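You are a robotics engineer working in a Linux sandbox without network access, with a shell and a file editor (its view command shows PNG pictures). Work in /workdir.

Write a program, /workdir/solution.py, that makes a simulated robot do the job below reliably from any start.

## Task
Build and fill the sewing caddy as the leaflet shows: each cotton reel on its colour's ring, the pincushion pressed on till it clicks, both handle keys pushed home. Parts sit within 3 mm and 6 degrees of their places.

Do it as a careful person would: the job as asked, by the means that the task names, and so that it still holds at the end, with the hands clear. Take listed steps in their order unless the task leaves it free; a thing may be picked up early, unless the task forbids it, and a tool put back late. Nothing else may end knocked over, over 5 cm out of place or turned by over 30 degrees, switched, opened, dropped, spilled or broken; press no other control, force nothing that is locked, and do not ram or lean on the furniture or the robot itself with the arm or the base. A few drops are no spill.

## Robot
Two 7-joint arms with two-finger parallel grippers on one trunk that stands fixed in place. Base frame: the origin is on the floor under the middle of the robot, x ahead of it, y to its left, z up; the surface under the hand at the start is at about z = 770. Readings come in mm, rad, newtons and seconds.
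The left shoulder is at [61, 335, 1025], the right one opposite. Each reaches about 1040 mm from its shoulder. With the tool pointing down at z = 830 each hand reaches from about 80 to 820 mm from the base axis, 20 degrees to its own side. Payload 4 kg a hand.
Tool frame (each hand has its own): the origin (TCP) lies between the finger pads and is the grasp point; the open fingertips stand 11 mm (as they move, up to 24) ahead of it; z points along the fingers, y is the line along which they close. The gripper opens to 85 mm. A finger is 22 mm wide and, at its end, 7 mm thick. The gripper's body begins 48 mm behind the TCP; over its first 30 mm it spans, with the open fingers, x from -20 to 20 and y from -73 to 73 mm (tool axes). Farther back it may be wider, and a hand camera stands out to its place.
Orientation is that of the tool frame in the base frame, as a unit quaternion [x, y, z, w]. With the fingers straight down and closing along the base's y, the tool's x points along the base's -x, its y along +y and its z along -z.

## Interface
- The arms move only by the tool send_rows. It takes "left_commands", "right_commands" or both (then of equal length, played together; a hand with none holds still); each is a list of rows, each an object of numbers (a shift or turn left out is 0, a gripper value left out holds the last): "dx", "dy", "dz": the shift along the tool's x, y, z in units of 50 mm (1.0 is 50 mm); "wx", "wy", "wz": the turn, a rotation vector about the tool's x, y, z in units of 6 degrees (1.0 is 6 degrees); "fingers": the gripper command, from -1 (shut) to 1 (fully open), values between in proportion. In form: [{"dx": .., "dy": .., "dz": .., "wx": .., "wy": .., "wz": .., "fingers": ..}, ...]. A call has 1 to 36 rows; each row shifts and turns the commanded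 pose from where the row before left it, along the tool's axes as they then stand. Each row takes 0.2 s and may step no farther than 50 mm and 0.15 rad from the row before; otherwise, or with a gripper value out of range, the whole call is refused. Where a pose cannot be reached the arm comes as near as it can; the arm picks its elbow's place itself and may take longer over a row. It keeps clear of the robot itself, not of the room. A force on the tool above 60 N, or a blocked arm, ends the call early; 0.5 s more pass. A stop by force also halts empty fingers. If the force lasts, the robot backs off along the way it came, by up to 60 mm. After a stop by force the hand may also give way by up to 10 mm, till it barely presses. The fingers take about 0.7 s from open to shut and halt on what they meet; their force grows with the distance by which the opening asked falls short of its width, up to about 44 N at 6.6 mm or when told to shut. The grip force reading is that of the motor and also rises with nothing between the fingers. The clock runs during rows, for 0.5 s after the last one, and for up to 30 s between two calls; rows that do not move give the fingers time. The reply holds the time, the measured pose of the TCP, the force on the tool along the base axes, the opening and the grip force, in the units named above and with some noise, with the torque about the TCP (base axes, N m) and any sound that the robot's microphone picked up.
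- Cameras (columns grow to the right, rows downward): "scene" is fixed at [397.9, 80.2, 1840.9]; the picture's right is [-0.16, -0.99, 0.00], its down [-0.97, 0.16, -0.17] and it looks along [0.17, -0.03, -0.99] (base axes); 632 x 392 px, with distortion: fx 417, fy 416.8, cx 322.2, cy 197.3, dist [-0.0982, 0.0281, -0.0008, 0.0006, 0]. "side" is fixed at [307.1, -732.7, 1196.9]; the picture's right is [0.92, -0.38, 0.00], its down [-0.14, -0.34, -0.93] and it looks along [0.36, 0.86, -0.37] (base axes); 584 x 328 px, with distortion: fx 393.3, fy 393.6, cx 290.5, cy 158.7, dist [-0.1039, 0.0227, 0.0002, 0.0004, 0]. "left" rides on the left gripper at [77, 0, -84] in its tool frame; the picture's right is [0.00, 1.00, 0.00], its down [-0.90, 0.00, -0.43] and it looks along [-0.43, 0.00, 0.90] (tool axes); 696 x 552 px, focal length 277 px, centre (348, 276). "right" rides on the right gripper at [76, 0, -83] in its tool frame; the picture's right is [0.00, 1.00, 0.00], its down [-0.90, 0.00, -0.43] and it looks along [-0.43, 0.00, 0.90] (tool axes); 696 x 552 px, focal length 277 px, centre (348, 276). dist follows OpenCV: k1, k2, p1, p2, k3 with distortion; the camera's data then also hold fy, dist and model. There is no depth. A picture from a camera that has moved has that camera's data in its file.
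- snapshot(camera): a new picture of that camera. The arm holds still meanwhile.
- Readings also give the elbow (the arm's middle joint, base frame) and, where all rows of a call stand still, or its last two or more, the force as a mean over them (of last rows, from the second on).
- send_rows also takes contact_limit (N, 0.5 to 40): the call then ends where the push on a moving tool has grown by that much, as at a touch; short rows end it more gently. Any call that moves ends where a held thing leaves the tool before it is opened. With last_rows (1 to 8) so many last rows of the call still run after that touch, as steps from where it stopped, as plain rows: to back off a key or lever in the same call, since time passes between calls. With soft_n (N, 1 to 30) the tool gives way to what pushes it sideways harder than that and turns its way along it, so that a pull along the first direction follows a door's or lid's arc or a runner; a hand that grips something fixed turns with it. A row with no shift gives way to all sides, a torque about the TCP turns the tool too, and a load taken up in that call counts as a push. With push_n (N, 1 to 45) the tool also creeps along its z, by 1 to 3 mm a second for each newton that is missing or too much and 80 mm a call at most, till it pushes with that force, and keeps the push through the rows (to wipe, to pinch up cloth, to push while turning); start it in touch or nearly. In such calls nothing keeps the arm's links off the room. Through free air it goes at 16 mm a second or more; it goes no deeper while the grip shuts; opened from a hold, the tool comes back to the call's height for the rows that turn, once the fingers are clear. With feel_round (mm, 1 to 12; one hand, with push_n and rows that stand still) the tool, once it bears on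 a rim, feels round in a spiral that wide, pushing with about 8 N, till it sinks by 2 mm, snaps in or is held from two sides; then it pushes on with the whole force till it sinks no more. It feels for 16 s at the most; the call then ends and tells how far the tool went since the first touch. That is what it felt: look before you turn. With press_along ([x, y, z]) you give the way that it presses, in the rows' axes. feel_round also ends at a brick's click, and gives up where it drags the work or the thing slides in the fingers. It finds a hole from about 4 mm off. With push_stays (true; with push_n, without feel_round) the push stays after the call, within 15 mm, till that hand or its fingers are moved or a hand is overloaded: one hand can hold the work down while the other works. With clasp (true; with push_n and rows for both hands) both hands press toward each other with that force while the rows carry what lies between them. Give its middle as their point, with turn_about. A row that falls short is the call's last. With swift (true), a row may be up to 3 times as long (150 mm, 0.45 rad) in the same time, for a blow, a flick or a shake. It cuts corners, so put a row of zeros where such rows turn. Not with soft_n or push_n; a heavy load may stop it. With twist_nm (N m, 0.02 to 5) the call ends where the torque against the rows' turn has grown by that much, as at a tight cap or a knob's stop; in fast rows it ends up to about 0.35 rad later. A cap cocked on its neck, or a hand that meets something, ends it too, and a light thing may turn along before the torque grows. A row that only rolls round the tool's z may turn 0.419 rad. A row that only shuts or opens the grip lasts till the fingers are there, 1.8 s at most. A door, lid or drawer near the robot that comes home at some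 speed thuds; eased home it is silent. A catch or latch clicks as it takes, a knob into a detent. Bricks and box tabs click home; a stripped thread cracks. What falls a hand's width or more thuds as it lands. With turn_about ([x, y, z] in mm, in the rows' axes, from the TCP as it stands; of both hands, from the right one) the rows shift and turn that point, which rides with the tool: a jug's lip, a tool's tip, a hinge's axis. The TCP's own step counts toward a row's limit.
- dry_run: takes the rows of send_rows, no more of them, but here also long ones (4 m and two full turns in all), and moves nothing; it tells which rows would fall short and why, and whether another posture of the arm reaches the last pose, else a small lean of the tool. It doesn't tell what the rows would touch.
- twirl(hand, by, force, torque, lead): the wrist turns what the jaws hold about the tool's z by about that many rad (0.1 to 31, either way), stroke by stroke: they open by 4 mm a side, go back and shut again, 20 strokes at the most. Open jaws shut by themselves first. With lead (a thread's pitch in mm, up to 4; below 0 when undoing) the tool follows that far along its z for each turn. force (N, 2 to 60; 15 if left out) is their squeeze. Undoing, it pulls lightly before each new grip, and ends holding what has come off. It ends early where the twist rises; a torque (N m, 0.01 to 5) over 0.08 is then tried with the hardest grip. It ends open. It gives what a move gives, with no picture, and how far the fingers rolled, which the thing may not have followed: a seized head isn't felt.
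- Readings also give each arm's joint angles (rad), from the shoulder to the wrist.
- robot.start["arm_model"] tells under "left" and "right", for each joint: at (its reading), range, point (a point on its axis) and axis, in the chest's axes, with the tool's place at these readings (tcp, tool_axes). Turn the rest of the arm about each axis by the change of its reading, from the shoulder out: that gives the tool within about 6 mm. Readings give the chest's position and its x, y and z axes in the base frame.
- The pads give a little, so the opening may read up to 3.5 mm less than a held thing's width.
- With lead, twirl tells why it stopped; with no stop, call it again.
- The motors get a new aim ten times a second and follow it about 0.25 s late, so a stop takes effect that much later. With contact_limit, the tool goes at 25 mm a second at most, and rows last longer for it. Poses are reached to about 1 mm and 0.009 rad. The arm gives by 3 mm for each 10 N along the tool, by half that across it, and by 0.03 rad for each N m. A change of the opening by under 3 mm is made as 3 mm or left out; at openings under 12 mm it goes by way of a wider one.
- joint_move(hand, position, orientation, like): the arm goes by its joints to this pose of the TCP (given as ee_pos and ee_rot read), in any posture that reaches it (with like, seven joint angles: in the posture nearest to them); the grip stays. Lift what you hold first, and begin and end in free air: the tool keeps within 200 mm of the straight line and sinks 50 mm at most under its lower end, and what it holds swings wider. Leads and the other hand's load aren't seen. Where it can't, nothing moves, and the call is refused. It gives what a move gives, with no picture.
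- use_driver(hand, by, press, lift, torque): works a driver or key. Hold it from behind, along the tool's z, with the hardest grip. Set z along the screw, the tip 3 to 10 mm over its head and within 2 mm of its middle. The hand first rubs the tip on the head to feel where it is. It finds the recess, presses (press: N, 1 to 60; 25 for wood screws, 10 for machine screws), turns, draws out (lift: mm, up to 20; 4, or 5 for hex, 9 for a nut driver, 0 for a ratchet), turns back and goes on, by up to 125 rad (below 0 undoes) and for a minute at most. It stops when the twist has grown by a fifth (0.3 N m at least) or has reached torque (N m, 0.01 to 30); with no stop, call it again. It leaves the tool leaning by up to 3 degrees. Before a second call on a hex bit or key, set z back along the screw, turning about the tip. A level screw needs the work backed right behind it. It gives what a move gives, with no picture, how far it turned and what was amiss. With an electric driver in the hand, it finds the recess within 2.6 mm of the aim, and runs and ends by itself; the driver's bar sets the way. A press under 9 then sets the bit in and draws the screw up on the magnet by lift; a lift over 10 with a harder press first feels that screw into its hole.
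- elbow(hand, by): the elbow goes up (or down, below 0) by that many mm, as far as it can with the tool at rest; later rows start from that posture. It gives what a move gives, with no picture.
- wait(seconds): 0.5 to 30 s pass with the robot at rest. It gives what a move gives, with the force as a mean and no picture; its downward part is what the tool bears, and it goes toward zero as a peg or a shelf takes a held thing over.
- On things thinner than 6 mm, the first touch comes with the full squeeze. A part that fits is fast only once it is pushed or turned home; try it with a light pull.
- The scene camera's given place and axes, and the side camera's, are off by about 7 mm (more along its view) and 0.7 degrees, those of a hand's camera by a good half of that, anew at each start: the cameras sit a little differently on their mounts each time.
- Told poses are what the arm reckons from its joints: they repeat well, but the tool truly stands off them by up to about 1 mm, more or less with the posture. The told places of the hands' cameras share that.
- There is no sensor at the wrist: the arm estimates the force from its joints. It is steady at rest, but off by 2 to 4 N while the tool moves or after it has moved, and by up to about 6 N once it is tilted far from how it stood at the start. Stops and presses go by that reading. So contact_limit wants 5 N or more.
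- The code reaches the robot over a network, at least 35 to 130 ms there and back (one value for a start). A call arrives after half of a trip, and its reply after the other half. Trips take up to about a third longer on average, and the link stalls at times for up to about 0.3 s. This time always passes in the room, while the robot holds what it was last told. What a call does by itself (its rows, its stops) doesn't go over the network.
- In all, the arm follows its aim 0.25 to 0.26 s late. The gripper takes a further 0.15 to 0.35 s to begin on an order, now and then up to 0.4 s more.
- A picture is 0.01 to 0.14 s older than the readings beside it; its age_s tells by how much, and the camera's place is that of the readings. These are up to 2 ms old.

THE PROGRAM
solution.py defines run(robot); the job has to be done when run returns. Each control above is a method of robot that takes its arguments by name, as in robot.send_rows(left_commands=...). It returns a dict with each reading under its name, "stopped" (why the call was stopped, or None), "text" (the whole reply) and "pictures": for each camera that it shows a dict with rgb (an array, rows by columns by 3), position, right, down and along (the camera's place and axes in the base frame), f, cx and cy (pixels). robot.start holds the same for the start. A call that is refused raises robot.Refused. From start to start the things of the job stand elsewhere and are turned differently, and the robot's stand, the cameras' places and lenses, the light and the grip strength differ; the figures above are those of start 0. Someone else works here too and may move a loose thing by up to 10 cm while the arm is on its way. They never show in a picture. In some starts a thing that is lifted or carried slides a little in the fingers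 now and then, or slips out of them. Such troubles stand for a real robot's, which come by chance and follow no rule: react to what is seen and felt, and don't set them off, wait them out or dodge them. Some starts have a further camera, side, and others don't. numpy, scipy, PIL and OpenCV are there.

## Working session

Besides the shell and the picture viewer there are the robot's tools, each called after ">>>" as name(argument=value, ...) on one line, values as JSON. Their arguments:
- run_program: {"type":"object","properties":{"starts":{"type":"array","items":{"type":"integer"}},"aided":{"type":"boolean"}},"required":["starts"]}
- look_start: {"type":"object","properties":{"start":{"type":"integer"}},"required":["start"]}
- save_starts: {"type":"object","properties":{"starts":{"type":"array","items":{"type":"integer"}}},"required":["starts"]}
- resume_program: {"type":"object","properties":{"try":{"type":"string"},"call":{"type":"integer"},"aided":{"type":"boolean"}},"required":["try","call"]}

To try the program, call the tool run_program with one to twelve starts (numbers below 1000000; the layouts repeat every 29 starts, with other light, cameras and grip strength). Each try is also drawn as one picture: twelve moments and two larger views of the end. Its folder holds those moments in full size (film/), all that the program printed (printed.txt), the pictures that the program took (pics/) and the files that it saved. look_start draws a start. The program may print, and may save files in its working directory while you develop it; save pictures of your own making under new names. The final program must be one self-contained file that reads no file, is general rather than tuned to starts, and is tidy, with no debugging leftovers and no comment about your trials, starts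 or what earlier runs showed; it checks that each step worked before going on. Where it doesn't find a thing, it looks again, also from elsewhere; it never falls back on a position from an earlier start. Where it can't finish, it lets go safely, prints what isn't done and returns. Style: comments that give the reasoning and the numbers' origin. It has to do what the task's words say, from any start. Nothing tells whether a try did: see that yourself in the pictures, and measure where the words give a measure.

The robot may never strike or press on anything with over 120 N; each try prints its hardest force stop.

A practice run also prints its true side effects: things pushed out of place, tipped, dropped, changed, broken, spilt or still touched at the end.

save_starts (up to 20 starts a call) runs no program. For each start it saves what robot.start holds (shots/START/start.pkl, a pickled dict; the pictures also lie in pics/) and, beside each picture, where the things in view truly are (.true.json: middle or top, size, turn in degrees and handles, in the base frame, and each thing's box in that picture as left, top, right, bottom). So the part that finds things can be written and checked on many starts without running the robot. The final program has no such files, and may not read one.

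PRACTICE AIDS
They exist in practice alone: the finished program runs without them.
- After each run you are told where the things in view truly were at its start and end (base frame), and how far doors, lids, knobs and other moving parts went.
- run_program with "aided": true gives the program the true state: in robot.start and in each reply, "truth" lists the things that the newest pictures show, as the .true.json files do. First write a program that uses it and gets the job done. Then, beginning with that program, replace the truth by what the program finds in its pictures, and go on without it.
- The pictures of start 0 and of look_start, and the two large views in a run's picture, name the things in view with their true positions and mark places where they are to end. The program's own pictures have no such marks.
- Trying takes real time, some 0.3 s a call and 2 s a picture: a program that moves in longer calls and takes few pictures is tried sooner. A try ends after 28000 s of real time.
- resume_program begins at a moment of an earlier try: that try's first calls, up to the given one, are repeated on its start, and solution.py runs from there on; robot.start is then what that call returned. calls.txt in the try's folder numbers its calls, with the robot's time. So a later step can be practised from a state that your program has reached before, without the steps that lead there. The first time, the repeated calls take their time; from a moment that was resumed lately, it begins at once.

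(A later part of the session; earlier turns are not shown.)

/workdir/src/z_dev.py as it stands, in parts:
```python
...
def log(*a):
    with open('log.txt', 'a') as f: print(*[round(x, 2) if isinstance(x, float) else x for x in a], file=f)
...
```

>>> run_program(starts=[33,34,35,36,37,38,39,40,41,42,43,44])

```text
start 33: the program ran to its end; ended at 858 s after 567 calls; force stops 0; side effects: none; picture: runs/013_start33/film.png
truly, at the start (base frame, mm): sewing caddy base middle [650.0, 26.0, 795.0], turned 41.0 degrees; caddy divider middle [679.0, 389.0, 802.0], turned -89.0 degrees; caddy upright middle [716.0, 454.0, 845.0], turned 140.0 degrees; handle key middle [591.0, 387.0, 803.0], turned 1.0 degrees; caddy divider middle [681.0, 329.0, 802.0], turned -89.0 degrees; caddy upright middle [771.0, 331.0, 851.0], turned -89.0 degrees; handle key middle [593.0, 327.0, 803.0], turned 1.0 degrees; caddy handle bar middle [688.0, 251.0, 812.0], turned 1.0 degrees; spool pin middle [711.0, -180.0, 817.0], turned -73.0 degrees; red cotton reel middle [684.0, -314.0, 820.0], turned -73.0 degrees; spool pin middle [723.0, -220.0, 817.0], turned -73.0 degrees; yellow cotton reel middle [595.0, -228.0, 820.0], turned -73.0 degrees; spool pin middle [735.0, -260.0, 817.0], turned -73.0 degrees; green cotton reel middle [637.0, -366.0, 820.0], turned -73.0 degrees; spool pin middle [747.0, -300.0, 817.0], turned -73.0 degrees; blue cotton reel middle [662.0, -245.0, 820.0], turned -73.0 degrees
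truly, at the end (base frame, mm): sewing caddy base middle [649.0, 25.0, 795.0], turned 40.0 degrees; caddy divider middle [645.0, -26.0, 805.0], turned -140.0 degrees; caddy upright middle [556.0, -54.0, 855.0], turned 40.0 degrees; handle key middle [591.0, 387.0, 803.0], turned 1.0 degrees; caddy divider middle [700.0, 20.0, 805.0], turned -140.0 degrees; caddy upright middle [742.0, 104.0, 855.0], turned -140.0 degrees; handle key middle [593.0, 327.0, 803.0], turned 1.0 degrees; caddy handle bar middle [688.0, 251.0, 812.0], turned 1.0 degrees; spool pin middle [692.0, 123.0, 825.0], turned -65.0 degrees; red cotton reel middle [545.0, 0.0, 832.0], turned -45.0 degrees; spool pin middle [655.0, 92.0, 824.0], turned -45.0 degrees; yellow cotton reel middle [581.0, 29.0, 832.0], turned -50.0 degrees; spool pin middle [618.0, 61.0, 824.0], turned -47.0 degrees; green cotton reel middle [618.0, 60.0, 832.0], turned -41.0 degrees; spool pin middle [582.0, 30.0, 824.0], turned -49.0 degrees; blue cotton reel middle [655.0, 92.0, 832.0], turned -49.0 degrees
Trouble: the upright won't go home
Trouble: the base is nowhere to be seen
Trouble: the upright won't go home
Trouble: the upright won't go home
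Trouble: the upright won't go home
Trouble: the upright won't go home
Trouble: the upright won't go home
Stopped: the step with the upright can't be finished
Not done: upright, handle bar, key, key

start 34: the program ran to its end; ended at 852 s after 571 calls; force stops 0; side effects: none; picture: runs/013_start34/film.png
truly, at the start (base frame, mm): sewing caddy base middle [562.0, 130.0, 795.0], turned -58.0 degrees; caddy divider middle [656.0, 508.0, 802.0], turned -105.0 degrees; caddy upright middle [743.0, 484.0, 851.0], turned -105.0 degrees; handle key middle [571.0, 531.0, 803.0], turned -15.0 degrees; caddy divider middle [640.0, 450.0, 802.0], turned -105.0 degrees; caddy upright middle [727.0, 426.0, 851.0], turned -105.0 degrees; handle key middle [555.0, 473.0, 803.0], turned -15.0 degrees; caddy handle bar middle [624.0, 373.0, 812.0], turned -15.0 degrees; spool pin middle [659.0, -86.0, 817.0], turned -90.0 degrees; red cotton reel middle [593.0, -206.0, 820.0], turned -90.0 degrees; spool pin middle [658.0, -128.0, 817.0], turned -90.0 degrees; yellow cotton reel middle [533.0, -98.0, 820.0], turned -90.0 degrees; spool pin middle [658.0, -170.0, 817.0], turned -90.0 degrees; green cotton reel middle [533.0, -242.0, 820.0], turned -90.0 degrees; spool pin middle [658.0, -212.0, 817.0], turned -90.0 degrees; blue cotton reel middle [593.0, -134.0, 820.0], turned -90.0 degrees
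truly, at the end (base frame, mm): sewing caddy base middle [562.0, 130.0, 795.0], turned -58.0 degrees; caddy divider middle [512.0, 142.0, 805.0], turned -59.0 degrees; caddy upright middle [498.0, 234.0, 855.0], turned -59.0 degrees; handle key middle [499.0, 232.0, 919.0], turned 122.0 degrees; caddy divider middle [550.0, 81.0, 805.0], turned -59.0 degrees; caddy upright middle [626.0, 26.0, 855.0], turned -59.0 degrees; handle key middle [625.0, 29.0, 919.0], turned -59.0 degrees; caddy handle bar middle [561.0, 130.0, 906.0], turned -58.0 degrees; spool pin middle [652.0, 73.0, 824.0], turned -78.0 degrees; red cotton reel middle [551.0, 237.0, 832.0], turned -97.0 degrees; spool pin middle [627.0, 114.0, 824.0], turned -68.0 degrees; yellow cotton reel middle [578.0, 195.0, 832.0], turned -68.0 degrees; spool pin middle [602.0, 155.0, 824.0], turned -59.0 degrees; green cotton reel middle [601.0, 154.0, 832.0], turned -36.0 degrees; spool pin middle [577.0, 196.0, 825.0], turned -59.0 degrees; blue cotton reel middle [626.0, 113.0, 832.0], turned -68.0 degrees
Trouble: the left hand didn't get there: it fell short
Trouble: the fingers closed to 0.0 mm on the divider
Trouble: the fingers closed to 0.0 mm on the divider
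Trouble: the fingers closed to 0.0 mm on the divider
Trouble: the left hand didn't get there: it fell short
Trouble: the fingers closed to 0.0 mm on the divider
Trouble: the fingers closed to 0.0 mm on the divider
Trouble: the fingers closed to 0.0 mm on the divider
Trouble: the left hand didn't get there: it fell short
The caddy is built and filled.

start 35: the program ran to its end; ended at 754 s after 490 calls; force stops 0; side effects: none; picture: runs/013_start35/film.png
truly, at the start (base frame, mm): sewing caddy base middle [555.0, 62.0, 795.0], turned 17.0 degrees; caddy divider middle [685.0, 434.0, 802.0], turned -107.0 degrees; caddy upright middle [771.0, 408.0, 851.0], turned -107.0 degrees; handle key middle [601.0, 460.0, 803.0], turned -17.0 degrees; caddy divider middle [668.0, 377.0, 802.0], turned -107.0 degrees; caddy upright middle [754.0, 350.0, 851.0], turned -107.0 degrees; handle key middle [584.0, 403.0, 803.0], turned -17.0 degrees; caddy handle bar middle [649.0, 301.0, 812.0], turned -17.0 degrees; spool pin middle [748.0, -174.0, 817.0], turned -84.0 degrees; red cotton reel middle [696.0, -300.0, 820.0], turned -84.0 degrees; spool pin middle [753.0, -216.0, 817.0], turned -84.0 degrees; yellow cotton reel middle [625.0, -199.0, 820.0], turned -84.0 degrees; spool pin middle [757.0, -258.0, 817.0], turned -84.0 degrees; green cotton reel middle [640.0, -342.0, 820.0], turned -84.0 degrees; spool pin middle [761.0, -300.0, 817.0], turned -84.0 degrees; blue cotton reel middle [689.0, -229.0, 820.0], turned -84.0 degrees
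truly, at the end (base frame, mm): sewing caddy base middle [555.0, 62.0, 795.0], turned 16.0 degrees; caddy divider middle [531.0, 17.0, 805.0], turned -163.0 degrees; caddy upright middle [438.0, 27.0, 855.0], turned -164.0 degrees; handle key middle [440.0, 28.0, 919.0], turned -164.0 degrees; caddy divider middle [600.0, 37.0, 805.0], turned -163.0 degrees; caddy upright middle [672.0, 96.0, 855.0], turned -164.0 degrees; handle key middle [668.0, 95.0, 919.0], turned 16.0 degrees; caddy handle bar middle [555.0, 62.0, 906.0], turned 16.0 degrees; spool pin middle [634.0, 134.0, 824.0], turned -65.0 degrees; red cotton reel middle [450.0, 81.0, 832.0], turned -43.0 degrees; spool pin middle [588.0, 121.0, 824.0], turned -54.0 degrees; yellow cotton reel middle [496.0, 93.0, 832.0], turned -65.0 degrees; spool pin middle [542.0, 107.0, 824.0], turned -44.0 degrees; green cotton reel middle [542.0, 107.0, 832.0], turned -32.0 degrees; spool pin middle [496.0, 93.0, 824.0], turned -44.0 degrees; blue cotton reel middle [588.0, 120.0, 832.0], turned -54.0 degrees
The caddy is built and filled.

start 36: the program ran to its end; ended at 834 s after 522 calls; force stops 0; side effects: none; picture: runs/013_start36/film.png
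truly, at the start (base frame, mm): sewing caddy base middle [677.0, 107.0, 795.0], turned 152.0 degrees; caddy divider middle [679.0, 506.0, 802.0], turned -90.0 degrees; caddy upright middle [667.0, 565.0, 845.0], turned 85.0 degrees; handle key middle [591.0, 506.0, 803.0], turned 0.0 degrees; caddy divider middle [680.0, 446.0, 802.0], turned -90.0 degrees; caddy upright middle [770.0, 447.0, 851.0], turned -90.0 degrees; handle key middle [592.0, 446.0, 803.0], turned 0.0 degrees; caddy handle bar middle [685.0, 368.0, 812.0], turned 0.0 degrees; spool pin middle [655.0, -87.0, 817.0], turned -65.0 degrees; red cotton reel middle [646.0, -223.0, 820.0], turned -65.0 degrees; spool pin middle [672.0, -125.0, 817.0], turned -65.0 degrees; yellow cotton reel middle [546.0, -151.0, 820.0], turned -65.0 degrees; spool pin middle [690.0, -163.0, 817.0], turned -65.0 degrees; green cotton reel middle [607.0, -281.0, 820.0], turned -65.0 degrees; spool pin middle [708.0, -201.0, 817.0], turned -65.0 degrees; blue cotton reel middle [616.0, -158.0, 820.0], turned -65.0 degrees
truly, at the end (base frame, mm): sewing caddy base middle [678.0, 108.0, 795.0], turned 152.0 degrees; caddy divider middle [727.0, 123.0, 805.0], turned 152.0 degrees; caddy upright middle [785.0, 50.0, 855.0], turned -28.0 degrees; handle key middle [783.0, 52.0, 919.0], turned -28.0 degrees; caddy divider middle [663.0, 157.0, 805.0], turned -28.0 degrees; caddy upright middle [570.0, 165.0, 855.0], turned -28.0 degrees; handle key middle [572.0, 164.0, 920.0], turned 152.0 degrees; caddy handle bar middle [678.0, 108.0, 906.0], turned -28.0 degrees; spool pin middle [571.0, 111.0, 824.0], turned -48.0 degrees; red cotton reel middle [740.0, 22.0, 832.0], turned -77.0 degrees; spool pin middle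 [613.0, 89.0, 824.0], turned -38.0 degrees; yellow cotton reel middle [697.0, 43.0, 832.0], turned -49.0 degrees; spool pin middle [656.0, 65.0, 825.0], turned -46.0 degrees; green cotton reel middle [656.0, 65.0, 832.0], turned -70.0 degrees; spool pin middle [698.0, 43.0, 824.0], turned -47.0 degrees; blue cotton reel middle [613.0, 88.0, 832.0], turned -49.0 degrees
The caddy is built and filled.

start 37: the program ran to its end; ended at 725 s after 484 calls; force stops 0; side effects: none; picture: runs/013_start37/film.png
truly, at the start (base frame, mm): sewing caddy base middle [550.0, 33.0, 795.0], turned 51.0 degrees; caddy divider middle [611.0, 402.0, 802.0], turned -92.0 degrees; caddy upright middle [701.0, 399.0, 851.0], turned -92.0 degrees; handle key middle [523.0, 405.0, 803.0], turned -2.0 degrees; caddy divider middle [609.0, 342.0, 802.0], turned -92.0 degrees; caddy upright middle [699.0, 339.0, 851.0], turned -92.0 degrees; handle key middle [521.0, 345.0, 803.0], turned -2.0 degrees; caddy handle bar middle [611.0, 264.0, 812.0], turned -2.0 degrees; spool pin middle [774.0, -205.0, 817.0], turned -100.0 degrees; red cotton reel middle [690.0, -313.0, 820.0], turned -100.0 degrees; spool pin middle [767.0, -247.0, 817.0], turned -100.0 degrees; yellow cotton reel middle [648.0, -196.0, 820.0], turned -100.0 degrees; spool pin middle [760.0, -288.0, 817.0], turned -100.0 degrees; green cotton reel middle [625.0, -338.0, 820.0], turned -100.0 degrees; spool pin middle [753.0, -329.0, 817.0], turned -100.0 degrees; blue cotton reel middle [702.0, -242.0, 820.0], turned -100.0 degrees
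truly, at the end (base frame, mm): sewing caddy base middle [550.0, 34.0, 795.0], turned 51.0 degrees; caddy divider middle [556.0, -17.0, 805.0], turned -128.0 degrees; caddy upright middle [474.0, -62.0, 855.0], turned -128.0 degrees; handle key middle [476.0, -61.0, 919.0], turned -128.0 degrees; caddy divider middle [602.0, 39.0, 805.0], turned -128.0 degrees; caddy upright middle [626.0, 129.0, 855.0], turned -129.0 degrees; handle key middle [624.0, 126.0, 919.0], turned 52.0 degrees; caddy handle bar middle [550.0, 33.0, 906.0], turned 51.0 degrees; spool pin middle [573.0, 138.0, 824.0], turned -68.0 degrees; red cotton reel middle [453.0, -13.0, 832.0], turned -59.0 degrees; spool pin middle [543.0, 100.0, 824.0], turned -69.0 degrees; yellow cotton reel middle [483.0, 26.0, 832.0], turned -66.0 degrees; spool pin middle [513.0, 63.0, 824.0], turned -62.0 degrees; green cotton reel middle [513.0, 63.0, 832.0], turned -59.0 degrees; spool pin middle [483.0, 25.0, 824.0], turned -59.0 degrees; blue cotton reel middle [544.0, 99.0, 832.0], turned -67.0 degrees
The caddy is built and filled.

start 38: the program ran to its end; ended at 758 s after 492 calls; force stops 0; side effects: none; picture: runs/013_start38/film.png
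truly, at the start (base frame, mm): sewing caddy base middle [643.0, -19.0, 795.0], turned -14.0 degrees; caddy divider middle [629.0, 382.0, 802.0], turned -92.0 degrees; caddy upright middle [619.0, 479.0, 845.0], turned 154.0 degrees; handle key middle [541.0, 385.0, 803.0], turned -2.0 degrees; caddy divider middle [627.0, 322.0, 802.0], turned -92.0 degrees; caddy upright middle [717.0, 319.0, 851.0], turned -92.0 degrees; handle key middle [539.0, 325.0, 803.0], turned -2.0 degrees; caddy handle bar middle [629.0, 244.0, 812.0], turned -2.0 degrees; spool pin middle [760.0, -196.0, 817.0], turned -90.0 degrees; red cotton reel middle [695.0, -316.0, 820.0], turned -90.0 degrees; spool pin middle [760.0, -238.0, 817.0], turned -90.0 degrees; yellow cotton reel middle [635.0, -208.0, 820.0], turned -90.0 degrees; spool pin middle [760.0, -280.0, 817.0], turned -90.0 degrees; green cotton reel middle [635.0, -352.0, 820.0], turned -90.0 degrees; spool pin middle [760.0, -322.0, 817.0], turned -90.0 degrees; blue cotton reel middle [695.0, -244.0, 820.0], turned -90.0 degrees
truly, at the end (base frame, mm): sewing caddy base middle [643.0, -19.0, 795.0], turned -14.0 degrees; caddy divider middle [599.0, -45.0, 805.0], turned 166.0 degrees; caddy upright middle [524.0, 11.0, 855.0], turned -14.0 degrees; handle key middle [526.0, 11.0, 919.0], turned 166.0 degrees; caddy divider middle [669.0, -63.0, 805.0], turned 166.0 degrees; caddy upright middle [761.0, -49.0, 855.0], turned 166.0 degrees; handle key middle [757.0, -48.0, 919.0], turned -14.0 degrees; caddy handle bar middle [642.0, -18.0, 906.0], turned -14.0 degrees; spool pin middle [748.0, 3.0, 824.0], turned -75.0 degrees; red cotton reel middle [562.0, 52.0, 832.0], turned -54.0 degrees; spool pin middle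 [701.0, 15.0, 824.0], turned -74.0 degrees; yellow cotton reel middle [607.0, 38.0, 832.0], turned -66.0 degrees; spool pin middle [654.0, 27.0, 824.0], turned -54.0 degrees; green cotton reel middle [655.0, 26.0, 832.0], turned -55.0 degrees; spool pin middle [608.0, 39.0, 824.0], turned -54.0 degrees; blue cotton reel middle [700.0, 16.0, 832.0], turned -82.0 degrees
The caddy is built and filled.

start 39: the program ran to its end; ended at 718 s after 506 calls; force stops 0; side effects: none; picture: runs/013_start39/film.png
truly, at the start (base frame, mm): sewing caddy base middle [560.0, 13.0, 795.0], turned 78.0 degrees; caddy divider middle [660.0, 391.0, 802.0], turned -82.0 degrees; caddy upright middle [634.0, 476.0, 845.0], turned 108.0 degrees; handle key middle [573.0, 379.0, 803.0], turned 8.0 degrees; caddy divider middle [668.0, 331.0, 802.0], turned -82.0 degrees; caddy upright middle [758.0, 344.0, 851.0], turned -82.0 degrees; handle key middle [581.0, 319.0, 803.0], turned 8.0 degrees; caddy handle bar middle [684.0, 255.0, 812.0], turned 8.0 degrees; spool pin middle [773.0, -190.0, 817.0], turned -91.0 degrees; red cotton reel middle [706.0, -309.0, 820.0], turned -91.0 degrees; spool pin middle [772.0, -232.0, 817.0], turned -91.0 degrees; yellow cotton reel middle [648.0, -200.0, 820.0], turned -91.0 degrees; spool pin middle [771.0, -274.0, 817.0], turned -91.0 degrees; green cotton reel middle [645.0, -344.0, 820.0], turned -91.0 degrees; spool pin middle [771.0, -316.0, 817.0], turned -91.0 degrees; blue cotton reel middle [707.0, -237.0, 820.0], turned -91.0 degrees
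truly, at the end (base frame, mm): sewing caddy base middle [560.0, 13.0, 795.0], turned 78.0 degrees; caddy divider middle [588.0, -30.0, 805.0], turned -102.0 degrees; caddy upright middle [534.0, -106.0, 855.0], turned 78.0 degrees; handle key middle [535.0, -104.0, 919.0], turned -102.0 degrees; caddy divider middle [603.0, 41.0, 805.0], turned -102.0 degrees; caddy upright middle [586.0, 132.0, 855.0], turned -102.0 degrees; handle key middle [586.0, 129.0, 919.0], turned 78.0 degrees; caddy handle bar middle [560.0, 12.0, 906.0], turned -102.0 degrees; spool pin middle [534.0, 117.0, 824.0], turned -54.0 degrees; red cotton reel middle [494.0, -72.0, 832.0], turned -62.0 degrees; spool pin middle [524.0, 70.0, 824.0], turned -63.0 degrees; yellow cotton reel middle [505.0, -24.0, 832.0], turned -65.0 degrees; spool pin middle [514.0, 23.0, 825.0], turned -62.0 degrees; green cotton reel middle [514.0, 22.0, 832.0], turned -51.0 degrees; spool pin middle [504.0, -24.0, 825.0], turned -53.0 degrees; blue cotton reel middle [523.0, 69.0, 832.0], turned -62.0 degrees
The caddy is built and filled.

start 40: the program ran to its end; ended at 733 s after 491 calls; force stops 0; side effects: none; picture: runs/013_start40/film.png
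truly, at the start (base frame, mm): sewing caddy base middle [563.0, 12.0, 795.0], turned 69.0 degrees; caddy divider middle [655.0, 400.0, 802.0], turned -90.0 degrees; caddy upright middle [761.0, 449.0, 845.0], turned -107.0 degrees; handle key middle [567.0, 400.0, 803.0], turned 0.0 degrees; caddy divider middle [655.0, 340.0, 802.0], turned -90.0 degrees; caddy upright middle [745.0, 340.0, 851.0], turned -90.0 degrees; handle key middle [567.0, 340.0, 803.0], turned 0.0 degrees; caddy handle bar middle [660.0, 262.0, 812.0], turned 0.0 degrees; spool pin middle [687.0, -197.0, 817.0], turned -84.0 degrees; red cotton reel middle [635.0, -323.0, 820.0], turned -84.0 degrees; spool pin middle [692.0, -239.0, 817.0], turned -84.0 degrees; yellow cotton reel middle [564.0, -222.0, 820.0], turned -84.0 degrees; spool pin middle [696.0, -281.0, 817.0], turned -84.0 degrees; green cotton reel middle [579.0, -365.0, 820.0], turned -84.0 degrees; spool pin middle [701.0, -322.0, 817.0], turned -84.0 degrees; blue cotton reel middle [628.0, -252.0, 820.0], turned -84.0 degrees
truly, at the end (base frame, mm): sewing caddy base middle [563.0, 13.0, 795.0], turned 69.0 degrees; caddy divider middle [584.0, -34.0, 805.0], turned -111.0 degrees; caddy upright middle [519.0, -101.0, 855.0], turned -111.0 degrees; handle key middle [520.0, -99.0, 919.0], turned -111.0 degrees; caddy divider middle [610.0, 33.0, 805.0], turned -111.0 degrees; caddy upright middle [607.0, 127.0, 855.0], turned -111.0 degrees; handle key middle [605.0, 123.0, 919.0], turned 69.0 degrees; caddy handle bar middle [563.0, 12.0, 906.0], turned -111.0 degrees; spool pin middle [553.0, 119.0, 824.0], turned -62.0 degrees; red cotton reel middle [485.0, -59.0, 832.0], turned -50.0 degrees; spool pin middle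 [536.0, 74.0, 824.0], turned -51.0 degrees; yellow cotton reel middle [502.0, -16.0, 832.0], turned -64.0 degrees; spool pin middle [519.0, 29.0, 824.0], turned -51.0 degrees; green cotton reel middle [520.0, 29.0, 832.0], turned -40.0 degrees; spool pin middle [502.0, -15.0, 824.0], turned -41.0 degrees; blue cotton reel middle [537.0, 74.0, 832.0], turned -62.0 degrees
The caddy is built and filled.

start 41: the program ran to its end; ended at 714 s after 477 calls; force stops 0; side effects: none; picture: runs/013_start41/film.png
truly, at the start (base frame, mm): sewing caddy base middle [570.0, -45.0, 795.0], turned -73.0 degrees; caddy divider middle [655.0, 300.0, 802.0], turned -90.0 degrees; caddy upright middle [713.0, 349.0, 845.0], turned 32.0 degrees; handle key middle [567.0, 300.0, 803.0], turned 0.0 degrees; caddy divider middle [655.0, 240.0, 802.0], turned -90.0 degrees; caddy upright middle [799.0, 226.0, 845.0], turned 10.0 degrees; handle key middle [567.0, 240.0, 803.0], turned 0.0 degrees; caddy handle bar middle [660.0, 162.0, 812.0], turned 0.0 degrees; spool pin middle [739.0, -300.0, 817.0], turned -104.0 degrees; red cotton reel middle [648.0, -402.0, 820.0], turned -104.0 degrees; spool pin middle [729.0, -341.0, 817.0], turned -104.0 degrees; yellow cotton reel middle [615.0, -282.0, 820.0], turned -104.0 degrees; spool pin middle [719.0, -382.0, 817.0], turned -104.0 degrees; green cotton reel middle [581.0, -422.0, 820.0], turned -104.0 degrees; spool pin middle [709.0, -423.0, 817.0], turned -104.0 degrees; blue cotton reel middle [665.0, -332.0, 820.0], turned -104.0 degrees
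truly, at the end (base frame, mm): sewing caddy base middle [570.0, -45.0, 795.0], turned -73.0 degrees; caddy divider middle [525.0, -21.0, 805.0], turned -73.0 degrees; caddy upright middle [606.0, -162.0, 855.0], turned -73.0 degrees; handle key middle [567.0, 300.0, 803.0], turned 0.0 degrees; caddy divider middle [546.0, -91.0, 805.0], turned -73.0 degrees; caddy upright middle [535.0, 72.0, 855.0], turned -73.0 degrees; handle key middle [605.0, -160.0, 919.0], turned -73.0 degrees; caddy handle bar middle [571.0, -46.0, 906.0], turned -73.0 degrees; spool pin middle [643.0, -124.0, 824.0], turned -93.0 degrees; red cotton reel middle [588.0, 61.0, 832.0], turned -44.0 degrees; spool pin middle [629.0, -78.0, 824.0], turned -74.0 degrees; yellow cotton reel middle [602.0, 13.0, 832.0], turned -52.0 degrees; spool pin middle [615.0, -32.0, 824.0], turned -74.0 degrees; green cotton reel middle [616.0, -32.0, 832.0], turned -33.0 degrees; spool pin middle [602.0, 14.0, 824.0], turned -63.0 degrees; blue cotton reel middle [629.0, -77.0, 832.0], turned -45.0 degrees
Trouble: the right hand didn't get there: it fell short
Trouble: the right hand didn't get there: it fell short
Trouble: the right hand didn't get there: it fell short
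Trouble: the right hand didn't get there: it fell short
Trouble: the right hand didn't get there: it fell short
Trouble: the right hand didn't get there: it fell short
Trouble: the right hand didn't get there: it fell short
Trouble: the right hand didn't get there: it fell short
Trouble: the right hand didn't get there: it fell short
Trouble: the right hand didn't get there: it fell short
Trouble: the right hand didn't get there: it fell short
Trouble: the right hand didn't get there: it fell short
Trouble: the right hand didn't get there: it fell short
Trouble: the right hand didn't get there: it fell short
Trouble: the right hand didn't get there: it fell short
Trouble: the right hand didn't get there: it fell short
Not done: key

start 42: the program ran to its end; ended at 774 s after 516 calls; force stops 0; side effects: none; picture: runs/013_start42/film.png
truly, at the start (base frame, mm): sewing caddy base middle [639.0, -5.0, 795.0], turned 72.0 degrees; caddy divider middle [637.0, 362.0, 802.0], turned -92.0 degrees; caddy upright middle [650.0, 438.0, 845.0], turned 69.0 degrees; handle key middle [549.0, 365.0, 803.0], turned -2.0 degrees; caddy divider middle [635.0, 302.0, 802.0], turned -92.0 degrees; caddy upright middle [725.0, 299.0, 851.0], turned -92.0 degrees; handle key middle [547.0, 305.0, 803.0], turned -2.0 degrees; caddy handle bar middle [637.0, 224.0, 812.0], turned -2.0 degrees; spool pin middle [701.0, -246.0, 817.0], turned -79.0 degrees; red cotton reel middle [661.0, -376.0, 820.0], turned -79.0 degrees; spool pin middle [710.0, -287.0, 817.0], turned -79.0 degrees; yellow cotton reel middle [581.0, -282.0, 820.0], turned -79.0 degrees; spool pin middle [718.0, -328.0, 817.0], turned -79.0 degrees; green cotton reel middle [609.0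, -423.0, 820.0], turned -79.0 degrees; spool pin middle [726.0, -369.0, 817.0], turned -79.0 degrees; blue cotton reel middle [647.0, -305.0, 820.0], turned -79.0 degrees
truly, at the end (base frame, mm): sewing caddy base middle [639.0, -5.0, 795.0], turned 72.0 degrees; caddy divider middle [663.0, -51.0, 805.0], turned -108.0 degrees; caddy upright middle [601.0, -122.0, 855.0], turned 72.0 degrees; handle key middle [602.0, -120.0, 919.0], turned -108.0 degrees; caddy divider middle [685.0, 17.0, 805.0], turned -108.0 degrees; caddy upright middle [677.0, 111.0, 855.0], turned -108.0 degrees; handle key middle [676.0, 107.0, 919.0], turned 73.0 degrees; caddy handle bar middle [639.0, -6.0, 906.0], turned 72.0 degrees; spool pin middle [624.0, 100.0, 824.0], turned -48.0 degrees; red cotton reel middle [565.0, -82.0, 832.0], turned -49.0 degrees; spool pin middle [609.0, 55.0, 824.0], turned -48.0 degrees; yellow cotton reel middle [578.0, -36.0, 832.0], turned -47.0 degrees; spool pin middle [666.0, -247.0, 797.0], turned -139.0 degrees; green cotton reel middle [595.0, 9.0, 832.0], turned -39.0 degrees; spool pin middle [579.0, -36.0, 825.0], turned -47.0 degrees; blue cotton reel middle [609.0, 56.0, 832.0], turned -35.0 degrees
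Trouble: the pin slipped out of the right hand
Trouble: the fingers closed to 0.0 mm on the pin
Trouble: the fingers closed to 0.0 mm on the pin
Trouble: the fingers closed to 0.0 mm on the pin
Trouble: the fingers closed to 0.0 mm on the pin
Not done: pin

start 43: the program ran to its end; ended at 730 s after 528 calls; force stops 0; side effects: none; picture: runs/013_start43/film.png
truly, at the start (base frame, mm): sewing caddy base middle [693.0, -95.0, 795.0], turned -173.0 degrees; caddy divider middle [679.0, 290.0, 802.0], turned -103.0 degrees; caddy upright middle [709.0, 406.0, 845.0], turned -14.0 degrees; handle key middle [593.0, 310.0, 803.0], turned -13.0 degrees; caddy divider middle [665.0, 232.0, 802.0], turned -103.0 degrees; caddy upright middle [753.0, 212.0, 851.0], turned -103.0 degrees; handle key middle [580.0, 251.0, 803.0], turned -13.0 degrees; caddy handle bar middle [653.0, 155.0, 812.0], turned -13.0 degrees; spool pin middle [669.0, -266.0, 817.0], turned -78.0 degrees; red cotton reel middle [630.0, -397.0, 820.0], turned -78.0 degrees; spool pin middle [677.0, -307.0, 817.0], turned -78.0 degrees; yellow cotton reel middle [549.0, -303.0, 820.0], turned -78.0 degrees; spool pin middle [686.0, -348.0, 817.0], turned -78.0 degrees; green cotton reel middle [579.0, -444.0, 820.0], turned -78.0 degrees; spool pin middle [695.0, -389.0, 817.0], turned -78.0 degrees; blue cotton reel middle [615.0, -326.0, 820.0], turned -78.0 degrees
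truly, at the end (base frame, mm): sewing caddy base middle [693.0, -95.0, 795.0], turned -173.0 degrees; caddy divider middle [725.0, -55.0, 805.0], turned -173.0 degrees; caddy upright middle [815.0, -81.0, 855.0], turned 7.0 degrees; handle key middle [797.0, -82.0, 919.0], turned 4.0 degrees; caddy divider middle [653.0, -63.0, 805.0], turned -173.0 degrees; caddy upright middle [572.0, -109.0, 855.0], turned -173.0 degrees; handle key middle [574.0, -109.0, 919.0], turned -173.0 degrees; caddy handle bar middle [693.0, -95.0, 906.0], turned 7.0 degrees; spool pin middle [603.0, -153.0, 824.0], turned -59.0 degrees; red cotton reel middle [795.0, -131.0, 832.0], turned -19.0 degrees; spool pin middle [651.0, -148.0, 824.0], turned -63.0 degrees; yellow cotton reel middle [747.0, -136.0, 832.0], turned -104.0 degrees; spool pin middle [699.0, -142.0, 824.0], turned -63.0 degrees; green cotton reel middle [699.0, -141.0, 832.0], turned -54.0 degrees; spool pin middle [746.0, -136.0, 824.0], turned -53.0 degrees; blue cotton reel middle [651.0, -147.0, 832.0], turned -63.0 degrees
Trouble: the key slipped out of the left hand
Trouble: no hand can get at the key to push it home
Trouble: no hand can get at the key to push it home
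Trouble: no hand can get at the key to push it home
Trouble: no hand can get at the key to push it home
Trouble: no hand can get at the key to push it home
Trouble: no hand can get at the key to push it home
Trouble: no hand can get at the key to push it home
Trouble: no hand can get at the key to push it home
Trouble: no hand can get at the key to push it home
Trouble: no hand can get at the key to push it home
Trouble: no hand can get at the key to push it home
Trouble: no hand can get at the key to push it home
Trouble: no hand can get at the key to push it home
Trouble: no hand can get at the key to push it home
Trouble: no hand can get at the key to push it home
Trouble: no hand can get at the key to push it home
Not done: key

start 44: the program ran to its end; ended at 1032 s after 653 calls; force stops 0; side effects: none; picture: runs/013_start44/film.png
truly, at the start (base frame, mm): sewing caddy base middle [679.0, 84.0, 795.0], turned 69.0 degrees; caddy divider middle [681.0, 481.0, 802.0], turned -101.0 degrees; caddy upright middle [770.0, 465.0, 851.0], turned -101.0 degrees; handle key middle [595.0, 497.0, 803.0], turned -11.0 degrees; caddy divider middle [670.0, 422.0, 802.0], turned -101.0 degrees; caddy upright middle [758.0, 406.0, 851.0], turned -101.0 degrees; handle key middle [584.0, 438.0, 803.0], turned -11.0 degrees; caddy handle bar middle [661.0, 345.0, 812.0], turned -11.0 degrees; spool pin middle [680.0, -124.0, 817.0], turned -89.0 degrees; red cotton reel middle [617.0, -245.0, 820.0], turned -89.0 degrees; spool pin middle [680.0, -166.0, 817.0], turned -89.0 degrees; yellow cotton reel middle [555.0, -138.0, 820.0], turned -89.0 degrees; spool pin middle [681.0, -208.0, 817.0], turned -89.0 degrees; green cotton reel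 middle [558.0, -282.0, 820.0], turned -89.0 degrees; spool pin middle [682.0, -250.0, 817.0], turned -89.0 degrees; blue cotton reel middle [616.0, -173.0, 820.0], turned -89.0 degrees
truly, at the end (base frame, mm): sewing caddy base middle [679.0, 84.0, 795.0], turned 69.0 degrees; caddy divider middle [700.0, 37.0, 805.0], turned -111.0 degrees; caddy upright middle [635.0, -29.0, 855.0], turned 68.0 degrees; handle key middle [635.0, -27.0, 919.0], turned -112.0 degrees; caddy divider middle [726.0, 104.0, 805.0], turned -111.0 degrees; caddy upright middle [723.0, 198.0, 855.0], turned -111.0 degrees; handle key middle [722.0, 195.0, 920.0], turned 69.0 degrees; caddy handle bar middle [679.0, 84.0, 906.0], turned -111.0 degrees; spool pin middle [680.0, -124.0, 817.0], turned -89.0 degrees; red cotton reel middle [601.0, 12.0, 832.0], turned -73.0 degrees; spool pin middle [652.0, 146.0, 824.0], turned -41.0 degrees; yellow cotton reel middle [526.0, 131.0, 784.0], turned 82.0 degrees; spool pin middle [635.0, 101.0, 824.0], turned -62.0 degrees; green cotton reel middle [635.0, 101.0, 832.0], turned -92.0 degrees; spool pin middle [608.0, 45.0, 809.0], turned -51.0 degrees; blue cotton reel middle [616.0, -173.0, 820.0], turned -89.0 degrees
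hort
Trouble: the left hand didn't get there: it fell short
Trouble: the left hand didn't get there: it fell short
Trouble: the left hand didn't get there: it fell short
Trouble: the left hand didn't get there: it fell short
Trouble: no hand can take the pin as it lies
Trouble: the left hand didn't get there: it fell short
Trouble: the left hand didn't get there: it fell short
Trouble: the left hand didn't get there: it fell short
Trouble: the left hand didn't get there: it fell short
Trouble: the left hand didn't get there: it fell short
Trouble: the left hand didn't get there: it fell short
Trouble: the left hand didn't get there: it fell short
Trouble: the left hand didn't get there: it fell short
Trouble: the left hand didn't get there: it fell short
Trouble: the left hand didn't get there: it fell short
Trouble: the left hand didn't get there: it fell short
Trouble: the left hand didn't get there: it fell short
Trouble: the left hand didn't get there: it fell short
Trouble: the left hand didn't get there: it fell short
Trouble: the left hand didn't get there: it fell short
Trouble: the left hand didn't get there: it fell short
Trouble: the left hand didn't get there: it fell short
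Trouble: the reel isn't in its seat
Trouble: the left hand didn't get there: it fell short
Trouble: the reel isn't in its seat
Trouble: the left hand didn't get there: it fell short
Trouble: the left hand didn't get there: it fell short
Trouble: the left hand didn't get there: it fell short
Trouble: the left hand didn't get there: it fell short
Trouble: the left hand didn't get there: it fell short
Trouble: the left hand didn't get there: it fell short
Trouble: the left hand didn't get there: it fell short
Trouble: the left hand didn't get there: it fell short
Trouble: the left hand didn't get there: it fell short
Trouble: the left hand didn't get there: it fell short
Trouble: the left hand didn't get there: it fell short
Trouble: the left hand didn't get there: it fell short
Trouble: the left hand didn't get there: it fell short
Trouble: the left hand didn't get there: it fell short
Trouble: the left hand didn't get there: it fell short
Trouble: the left hand didn't get there: it fell short
Trouble: the reel isn't in its seat
Trouble: there is no clear way for the right hand
Trouble: the left hand didn't get there: it fell short
Trouble: the left hand didn't get there: it fell short
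Trouble: the left hand didn't get there: it fell short
Not done: pin, pin, reel, reel, reel
```

```bash
cd /workdir && cat > L <<'E'
#!/bin/bash
# L run start [pattern] : the log without per-call lines
f=$(printf "runs/%03d_start%s/log.txt" $1 $2); grep -n -v '^   \.\|^   view' $f | grep -E "${3:-.}" | cut -c1-${W:-220}
E
cat > R <<'E'
#!/bin/bash
# R run start from to : raw log lines
f=$(printf "runs/%03d_start%s/log.txt" $1 $2); sed -n "$3,$4p" $f | sed -e "s/{'contact_limit': \([0-9]*\)}/c\1/; s/the commanded pose is now the measured one//; s/  */ /g" | cut -c1-${W:-230}
E
chmod +x L R; for s in 33 34 35 36 37 38 39 40 41 42 43 44; do echo "== $s $(tail -1 runs/013_start$s/log.txt) troubles $(grep -c TROUBLE runs/013_start$s/log.txt)"; ./L 13 $s 'SPOT|CAUGHT|RELAY|PUSHED| SLID |hunt.*x|watcher|glance' | cut -c1-150 | head -8; done
```

```text
== 33 END real 1488.97 cpu 87.07 troubles 7
60:CAUGHT [-0.38 -0.47  5.02]
184:CAUGHT [ 0.21 -0.32 -1.1 ]
210:line_up pin base (649.67 27.14 804.32 | 40.55 -0.01 0.06) [0.89/190, 0.84/638] held (-8.96 20.15 -0.03 | -0.06 0.00 0.01) SLID [0.00/0, 0.93/32]
345:CAUGHT [ 0.69 -0.44  9.28]
491:line_up reel base (650.23 26.65 804.48 | 40.62 -0.04 0.01) [0.93/319, 0.89/540] held (-1.20 8.62 0.55 | 1.34 -0.02 -0.15) SLID [0.73/80, 0.87/67]
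527:line_up upright base (651.26 25.04 800.79 | 40.52 -0.11 0.07) [0.86/269, 0.29/243] held (4.11 -5.11 -0.06 | 0.58 0.11 0.67) SLID [0.49/82, 0.82/16
538:CAUGHT [0.86 0.18 4.89]
550:PUSHED upright 14 4.55 [-0.8  0.1 14.4]
== 34 END real 1083.97 cpu 49.07 troubles 9
204:CAUGHT [-0.03  0.12  2.75]
301:CAUGHT [ 0.28 -0.57 -0.28]
430:CAUGHT [-0.05  0.05  3.37]
456:watcher the left hand didn't get there: it fell short
460:line_up pin base (562.36 130.42 806.07 | -58.39 -0.08 -0.02) [0.86/419, 0.75/396] held (-6.36 17.87 0.00 | -0.72 -0.00 -0.00) SLID [0.00/0, 0.75/3
== 35 END real 1014.71 cpu 42.33 troubles 0
582:watcher the right hand didn't get there: it fell short
== 36 END real 1107.77 cpu 62.47 troubles 0
46:SPOT upright 0.77/54 (671.02 570.91 767.03 | 85.62 -2.96 -1.73) 0
61:SPOT upright 0.86/86 (666.27 566.69 767.37 | 88.49 0.43 -0.08) 0
77:SPOT upright 0.76/118 (666.90 565.47 767.78 | 85.35 -0.23 -0.08) 0
115:watcher there is no clear way for the right hand
213:line_up pincushion base (677.29 106.73 804.32 | 152.10 0.07 0.02) [0.79/251, 0.81/647] held (-2.86 5.74 -0.78 | 0.25 -0.05 -0.20) SLID [0.53/68, 0
230:PUSHED pincushion 22 -1.51 [-12.5   5.1  21.6]
572:CAUGHT [ 0.6   0.1  12.72]
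658:watcher there is no clear way for the right hand
== 37 END real 990.23 cpu 42.7 troubles 0
210:line_up pin base (550.62 33.29 807.70 | 51.31 0.03 0.00) [0.76/210, 0.84/672] held (-2.42 3.18 0.12 | -2.30 0.02 0.03) SLID [0.64/10, 0.61/26]
== 38 END real 1064.65 cpu 44.88 troubles 0
550:watcher there is no clear way for the right hand
551:watcher there is no clear way for the right hand
== 39 END real 992.29 cpu 46.44 troubles 0
222:CAUGHT [ 0.9  -0.04 10.81]
268:SPOT reel 0.00/0 (646.16 -270.30 792.80 | -91.47 -0.06 -0.11) 0
312:line_up pin base (559.75 13.05 805.52 | 77.45 0.09 0.09) [0.88/531, 0.80/632] held (-5.07 19.71 -0.03 | -3.53 0.03 0.11) SLID [0.64/20, 0.47/35]
316:line_up pin base (559.91 12.76 805.36 | 77.40 0.10 0.02) [0.86/557, 0.79/634] held (-1.01 7.61 0.00 | 4.23 0.02 0.11) SLID [0.50/26, 0.54/44]
545:CAUGHT [ 0.41 -0.15 11.74]
== 40 END real 1059.5 cpu 45.4 troubles 0
55:line_up divider base (564.19 13.19 805.34 | 69.08 -0.06 -0.07) [0.74/436, 0.93/397] held (0.65 -2.03 0.30 | 0.60 -0.08 0.21) SLID [0.66/39, 0.69/10
86:line_up divider base (563.82 13.32 805.54 | 69.08 -0.03 -0.00) [0.71/408, 0.84/558] held (-0.04 -2.15 0.33 | 0.05 0.02 0.28) SLID [0.63/38, 0.75/10
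217:CAUGHT [ 0.26 -0.01 12.24]
279:CAUGHT [-0.28 -0.42 11.03]
361:SPOT reel 0.72/58 (515.42 -318.38 791.17 | 8.27 -2.24 1.32) 0
586:watcher there is no clear way for the right hand
== 41 END real 967.92 cpu 50.55 troubles 16
== 42 END real 1038.53 cpu 47.29 troubles 5
90:CAUGHT [-0.19 -0.22  5.04]
272:SPOT pin 0.72/88 (690.03 -280.53 798.97 | 127.59 89.53 -5.17) 1
== 43 END real 1008.46 cpu 53.44 troubles 17
598:plan key left tilt 10 w 16 cost 1.4 head -13 RELAY
626:SPOT key 0.84/116 (502.78 33.81 765.90 | -43.55 -4.50 0.49) 0
== 44 END real 1271.61 cpu 81.89 troubles 60
171:SPOT pincushion 0.61/36 (504.16 -177.40 840.91 | -172.59 2.87 -177.28) 2
172:plan pincushion left tilt 52 w 43 cost 12.6 head 27 RELAY
182:SPOT pincushion 0.46/67 (515.11 -198.79 797.97 | 7.44 0.58 0.53) 0
333:CAUGHT [ 3.69  2.91 33.59]
348:CAUGHT [  7.35   4.85 -33.87]
360:PUSHED pin 14 -33.7 [-0.9 -0.6  0.2]
459:SPOT pin 0.83/44 (575.72 21.53 810.83 | 39.54 89.89 0.73) 1
462:glance the left hand didn't get there: it fell short
```

```bash
cd /workdir && W=270 ./L 13 33 | awk -F: '$1>=515 && $1<=640' | grep -v review | head -40; echo; ./R 13 33 527 545
```

```text
527:line_up upright base (651.26 25.04 800.79 | 40.52 -0.11 0.07) [0.86/269, 0.29/243] held (4.11 -5.11 -0.06 | 0.58 0.11 0.67) SLID [0.49/82, 0.82/160]
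531:line_up upright base (651.31 25.29 800.94 | 40.80 -0.09 0.10) [0.83/291, 0.32/244] held (-0.80 -0.29 0.13 | -0.01 0.10 0.15)  [0.45/88, 0.85/156]
536:DOWN upright 1 [0.79 0.52 5.06] short 0
538:CAUGHT [0.86 0.18 4.89]
541:PRESSED upright 9 4.54 [ 0.9 -1.2  8.4]
546:CHECK upright [0.77/186, 0.54/72] (0.71 -0.07 5.22 | 0.14 -0.42 0.60)
550:PUSHED upright 14 4.55 [-0.8  0.1 14.4]
554:CHECK upright [0.80/193, 0.50/30] (0.15 0.01 5.93 | 0.33 0.03 0.57)
555:TROUBLE the upright won't go home call 377
557:plan upright left tilt 25 w 12 cost 1.3 head -49 
571:hunt base 0.30/874 (652.95 23.87 808.24 | 39.06 -0.09 -0.17)
572:hunt base 0.26/1075 (531.12 499.94 803.89 | -30.39 -0.04 0.10)
575:hunt base 0.38/1092 (654.43 28.65 805.18 | 42.04 0.14 0.05)
578:hunt base 0.45/1013 (652.08 22.85 808.06 | 40.06 -0.08 -0.13)
581:hunt base 0.43/1322 (649.20 23.86 809.64 | 41.35 -0.11 0.08)
584:hunt base 0.16/770 (653.01 -725.72 806.78 | -2.26 -0.02 -0.06)
585:TROUBLE the base is nowhere to be seen call 397
590:line_up upright base (651.54 22.31 800.92 | 40.52 -0.24 0.09) [0.87/271, 0.63/216] held (-1.29 4.20 -0.28 | -0.70 0.15 0.22) SLID [0.63/60, 0.82/134]
594:DOWN upright 1 [-0.4  -0.56  1.48] short 0
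596:PRESSED upright 9 1.38 [-2.5  1.   8.3]
601:CHECK upright [0.76/186, 0.44/58] (0.02 0.19 5.27 | 0.29 0.05 0.65)
605:PUSHED upright 14 4.45 [-1.1  0.4 13.7]
609:CHECK upright [0.76/193, 0.49/30] (0.26 0.21 5.35 | 0.21 0.06 0.66)
610:TROUBLE the upright won't go home call 415
611:===== upright
612:plan upright left tilt 15 w 12 cost 0.4 head 49 
629:line_up upright base (651.27 21.94 800.53 | 40.44 0.06 0.10) [0.83/340, 0.57/349] held (0.17 -0.52 0.23 | 0.30 0.07 -0.18)  [0.59/103, 0.70/145]
633:DOWN upright 1 [ 0.13 -0.16  3.23] short 0
635:CAUGHT [ 0.33 -0.36  3.13]
638:PRESSED upright 9 3.13 [-2.4  2.4  7.9]

line_up upright base (651.26 25.04 800.79 | 40.52 -0.11 0.07) [0.86/269, 0.29/243] held (4.11 -5.11 -0.06 | 0.58 0.11 0.67) SLID [0.49/82, 0.82/160]
 . 358 l 2 [739.7 109.4 934.3] err [-0.5 0.3 1. ] 0.39 F [ 1.3 -0.1 -0.4] w 12.1 30.2 room 86 elb 22 q [ 1.1 -0.2 0.9 0.8] t 513.3 711 
 view 107 left
 view 108 right
line_up upright base (651.31 25.29 800.94 | 40.80 -0.09 0.10) [0.83/291, 0.32/244] held (-0.80 -0.29 0.13 | -0.01 0.10 0.15) [0.45/88, 0.85/156]
 . 361 l 1 c8 [740.5 109.4 925.3] err [ 0.1 0.3 -1.2] 0.31 F [ 0.1 -1.2 -0.1] w 12.1 30.9 room 88 elb 22 q [ 1.1 -0.2 0.9 0.8] t 515.3 715 
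 . 362 l 1 c8 [740.9 108.5 923.2] err [ 0.5 -0.6 0.7] 0.39 F [ 0.2 -0.8 0.2] w 12.1 30.6 room 90 elb 22 q [ 1.1 -0.3 0.9 0.8] t 516.1 716 
 . 363 l 1 c8 [740.4 109.3 921.9] err [ 0. 0.2 -0.6] 0.25 F [ 0.5 -0.8 0.5] w 12.1 30.6 room 90 elb 22 q [ 1.1 -0.2 0.9 0.8] t 517.0 717 
 . 364 l 11 c6 [741.1 109.1 898.6] err [0.7 0. 6.1] 0.25 F [ 1.2 -0.9 1.6] w 12.1 30.7 room 95 elb 24 q [ 1.1 -0.2 0.8 0.8] t 520.1 724 ['stopped in row 11 (left hand): CONTACT']
DOWN upright 1 [0.79 0.52 5.06] short 0
 . 365 l 3 {'push_n': 12} [740.9 109.4 898.4] F [-0.2 -0.1 10. ] w 12.1 30.9 room 96 elb 25 q [ 1.1 -0.3 0.8 0.8] t 521.3 727 
CAUGHT [0.86 0.18 4.89]
 . 366 l 2 c12 [741.6 108.5 898. ] err [ 0.7 -0.9 5.5] 0.36 F [-1.2 -0.4 14.9] w 12.1 31.0 room 97 elb 25 q [ 1.1 -0.3 0.8 0.8] t 522.3 730 
 . 367 l 4 {'push_n': 9} [741.7 108.6 898. ] F [ 0.9 -1.2 8.4] w 12.1 30.8 room 98 elb 25 q [ 1.1 -0.3 0.8 0.8] t 523.7 733 
PRESSED upright 9 4.54 [ 0.9 -1.2 8.4]
 . 368 l 1 [741.6 108.7 898.1] F [ 1.5 -1. 1.1] w 18.7 0.0 room 98 elb 25 q [ 1.1 -0.3 0.8 0.8] t 525.7 737 
 . 369 l 9 [741. 108.8 957.2] err [-0.6 0.1 -6.7] 0.83 F [1.5 0.1 0.6] w 18.7 0.2 room 77 elb 21 q [ 1. -0.2 1. 0.8] t 528.1 738 
 view 109 right
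 view 110 left
```

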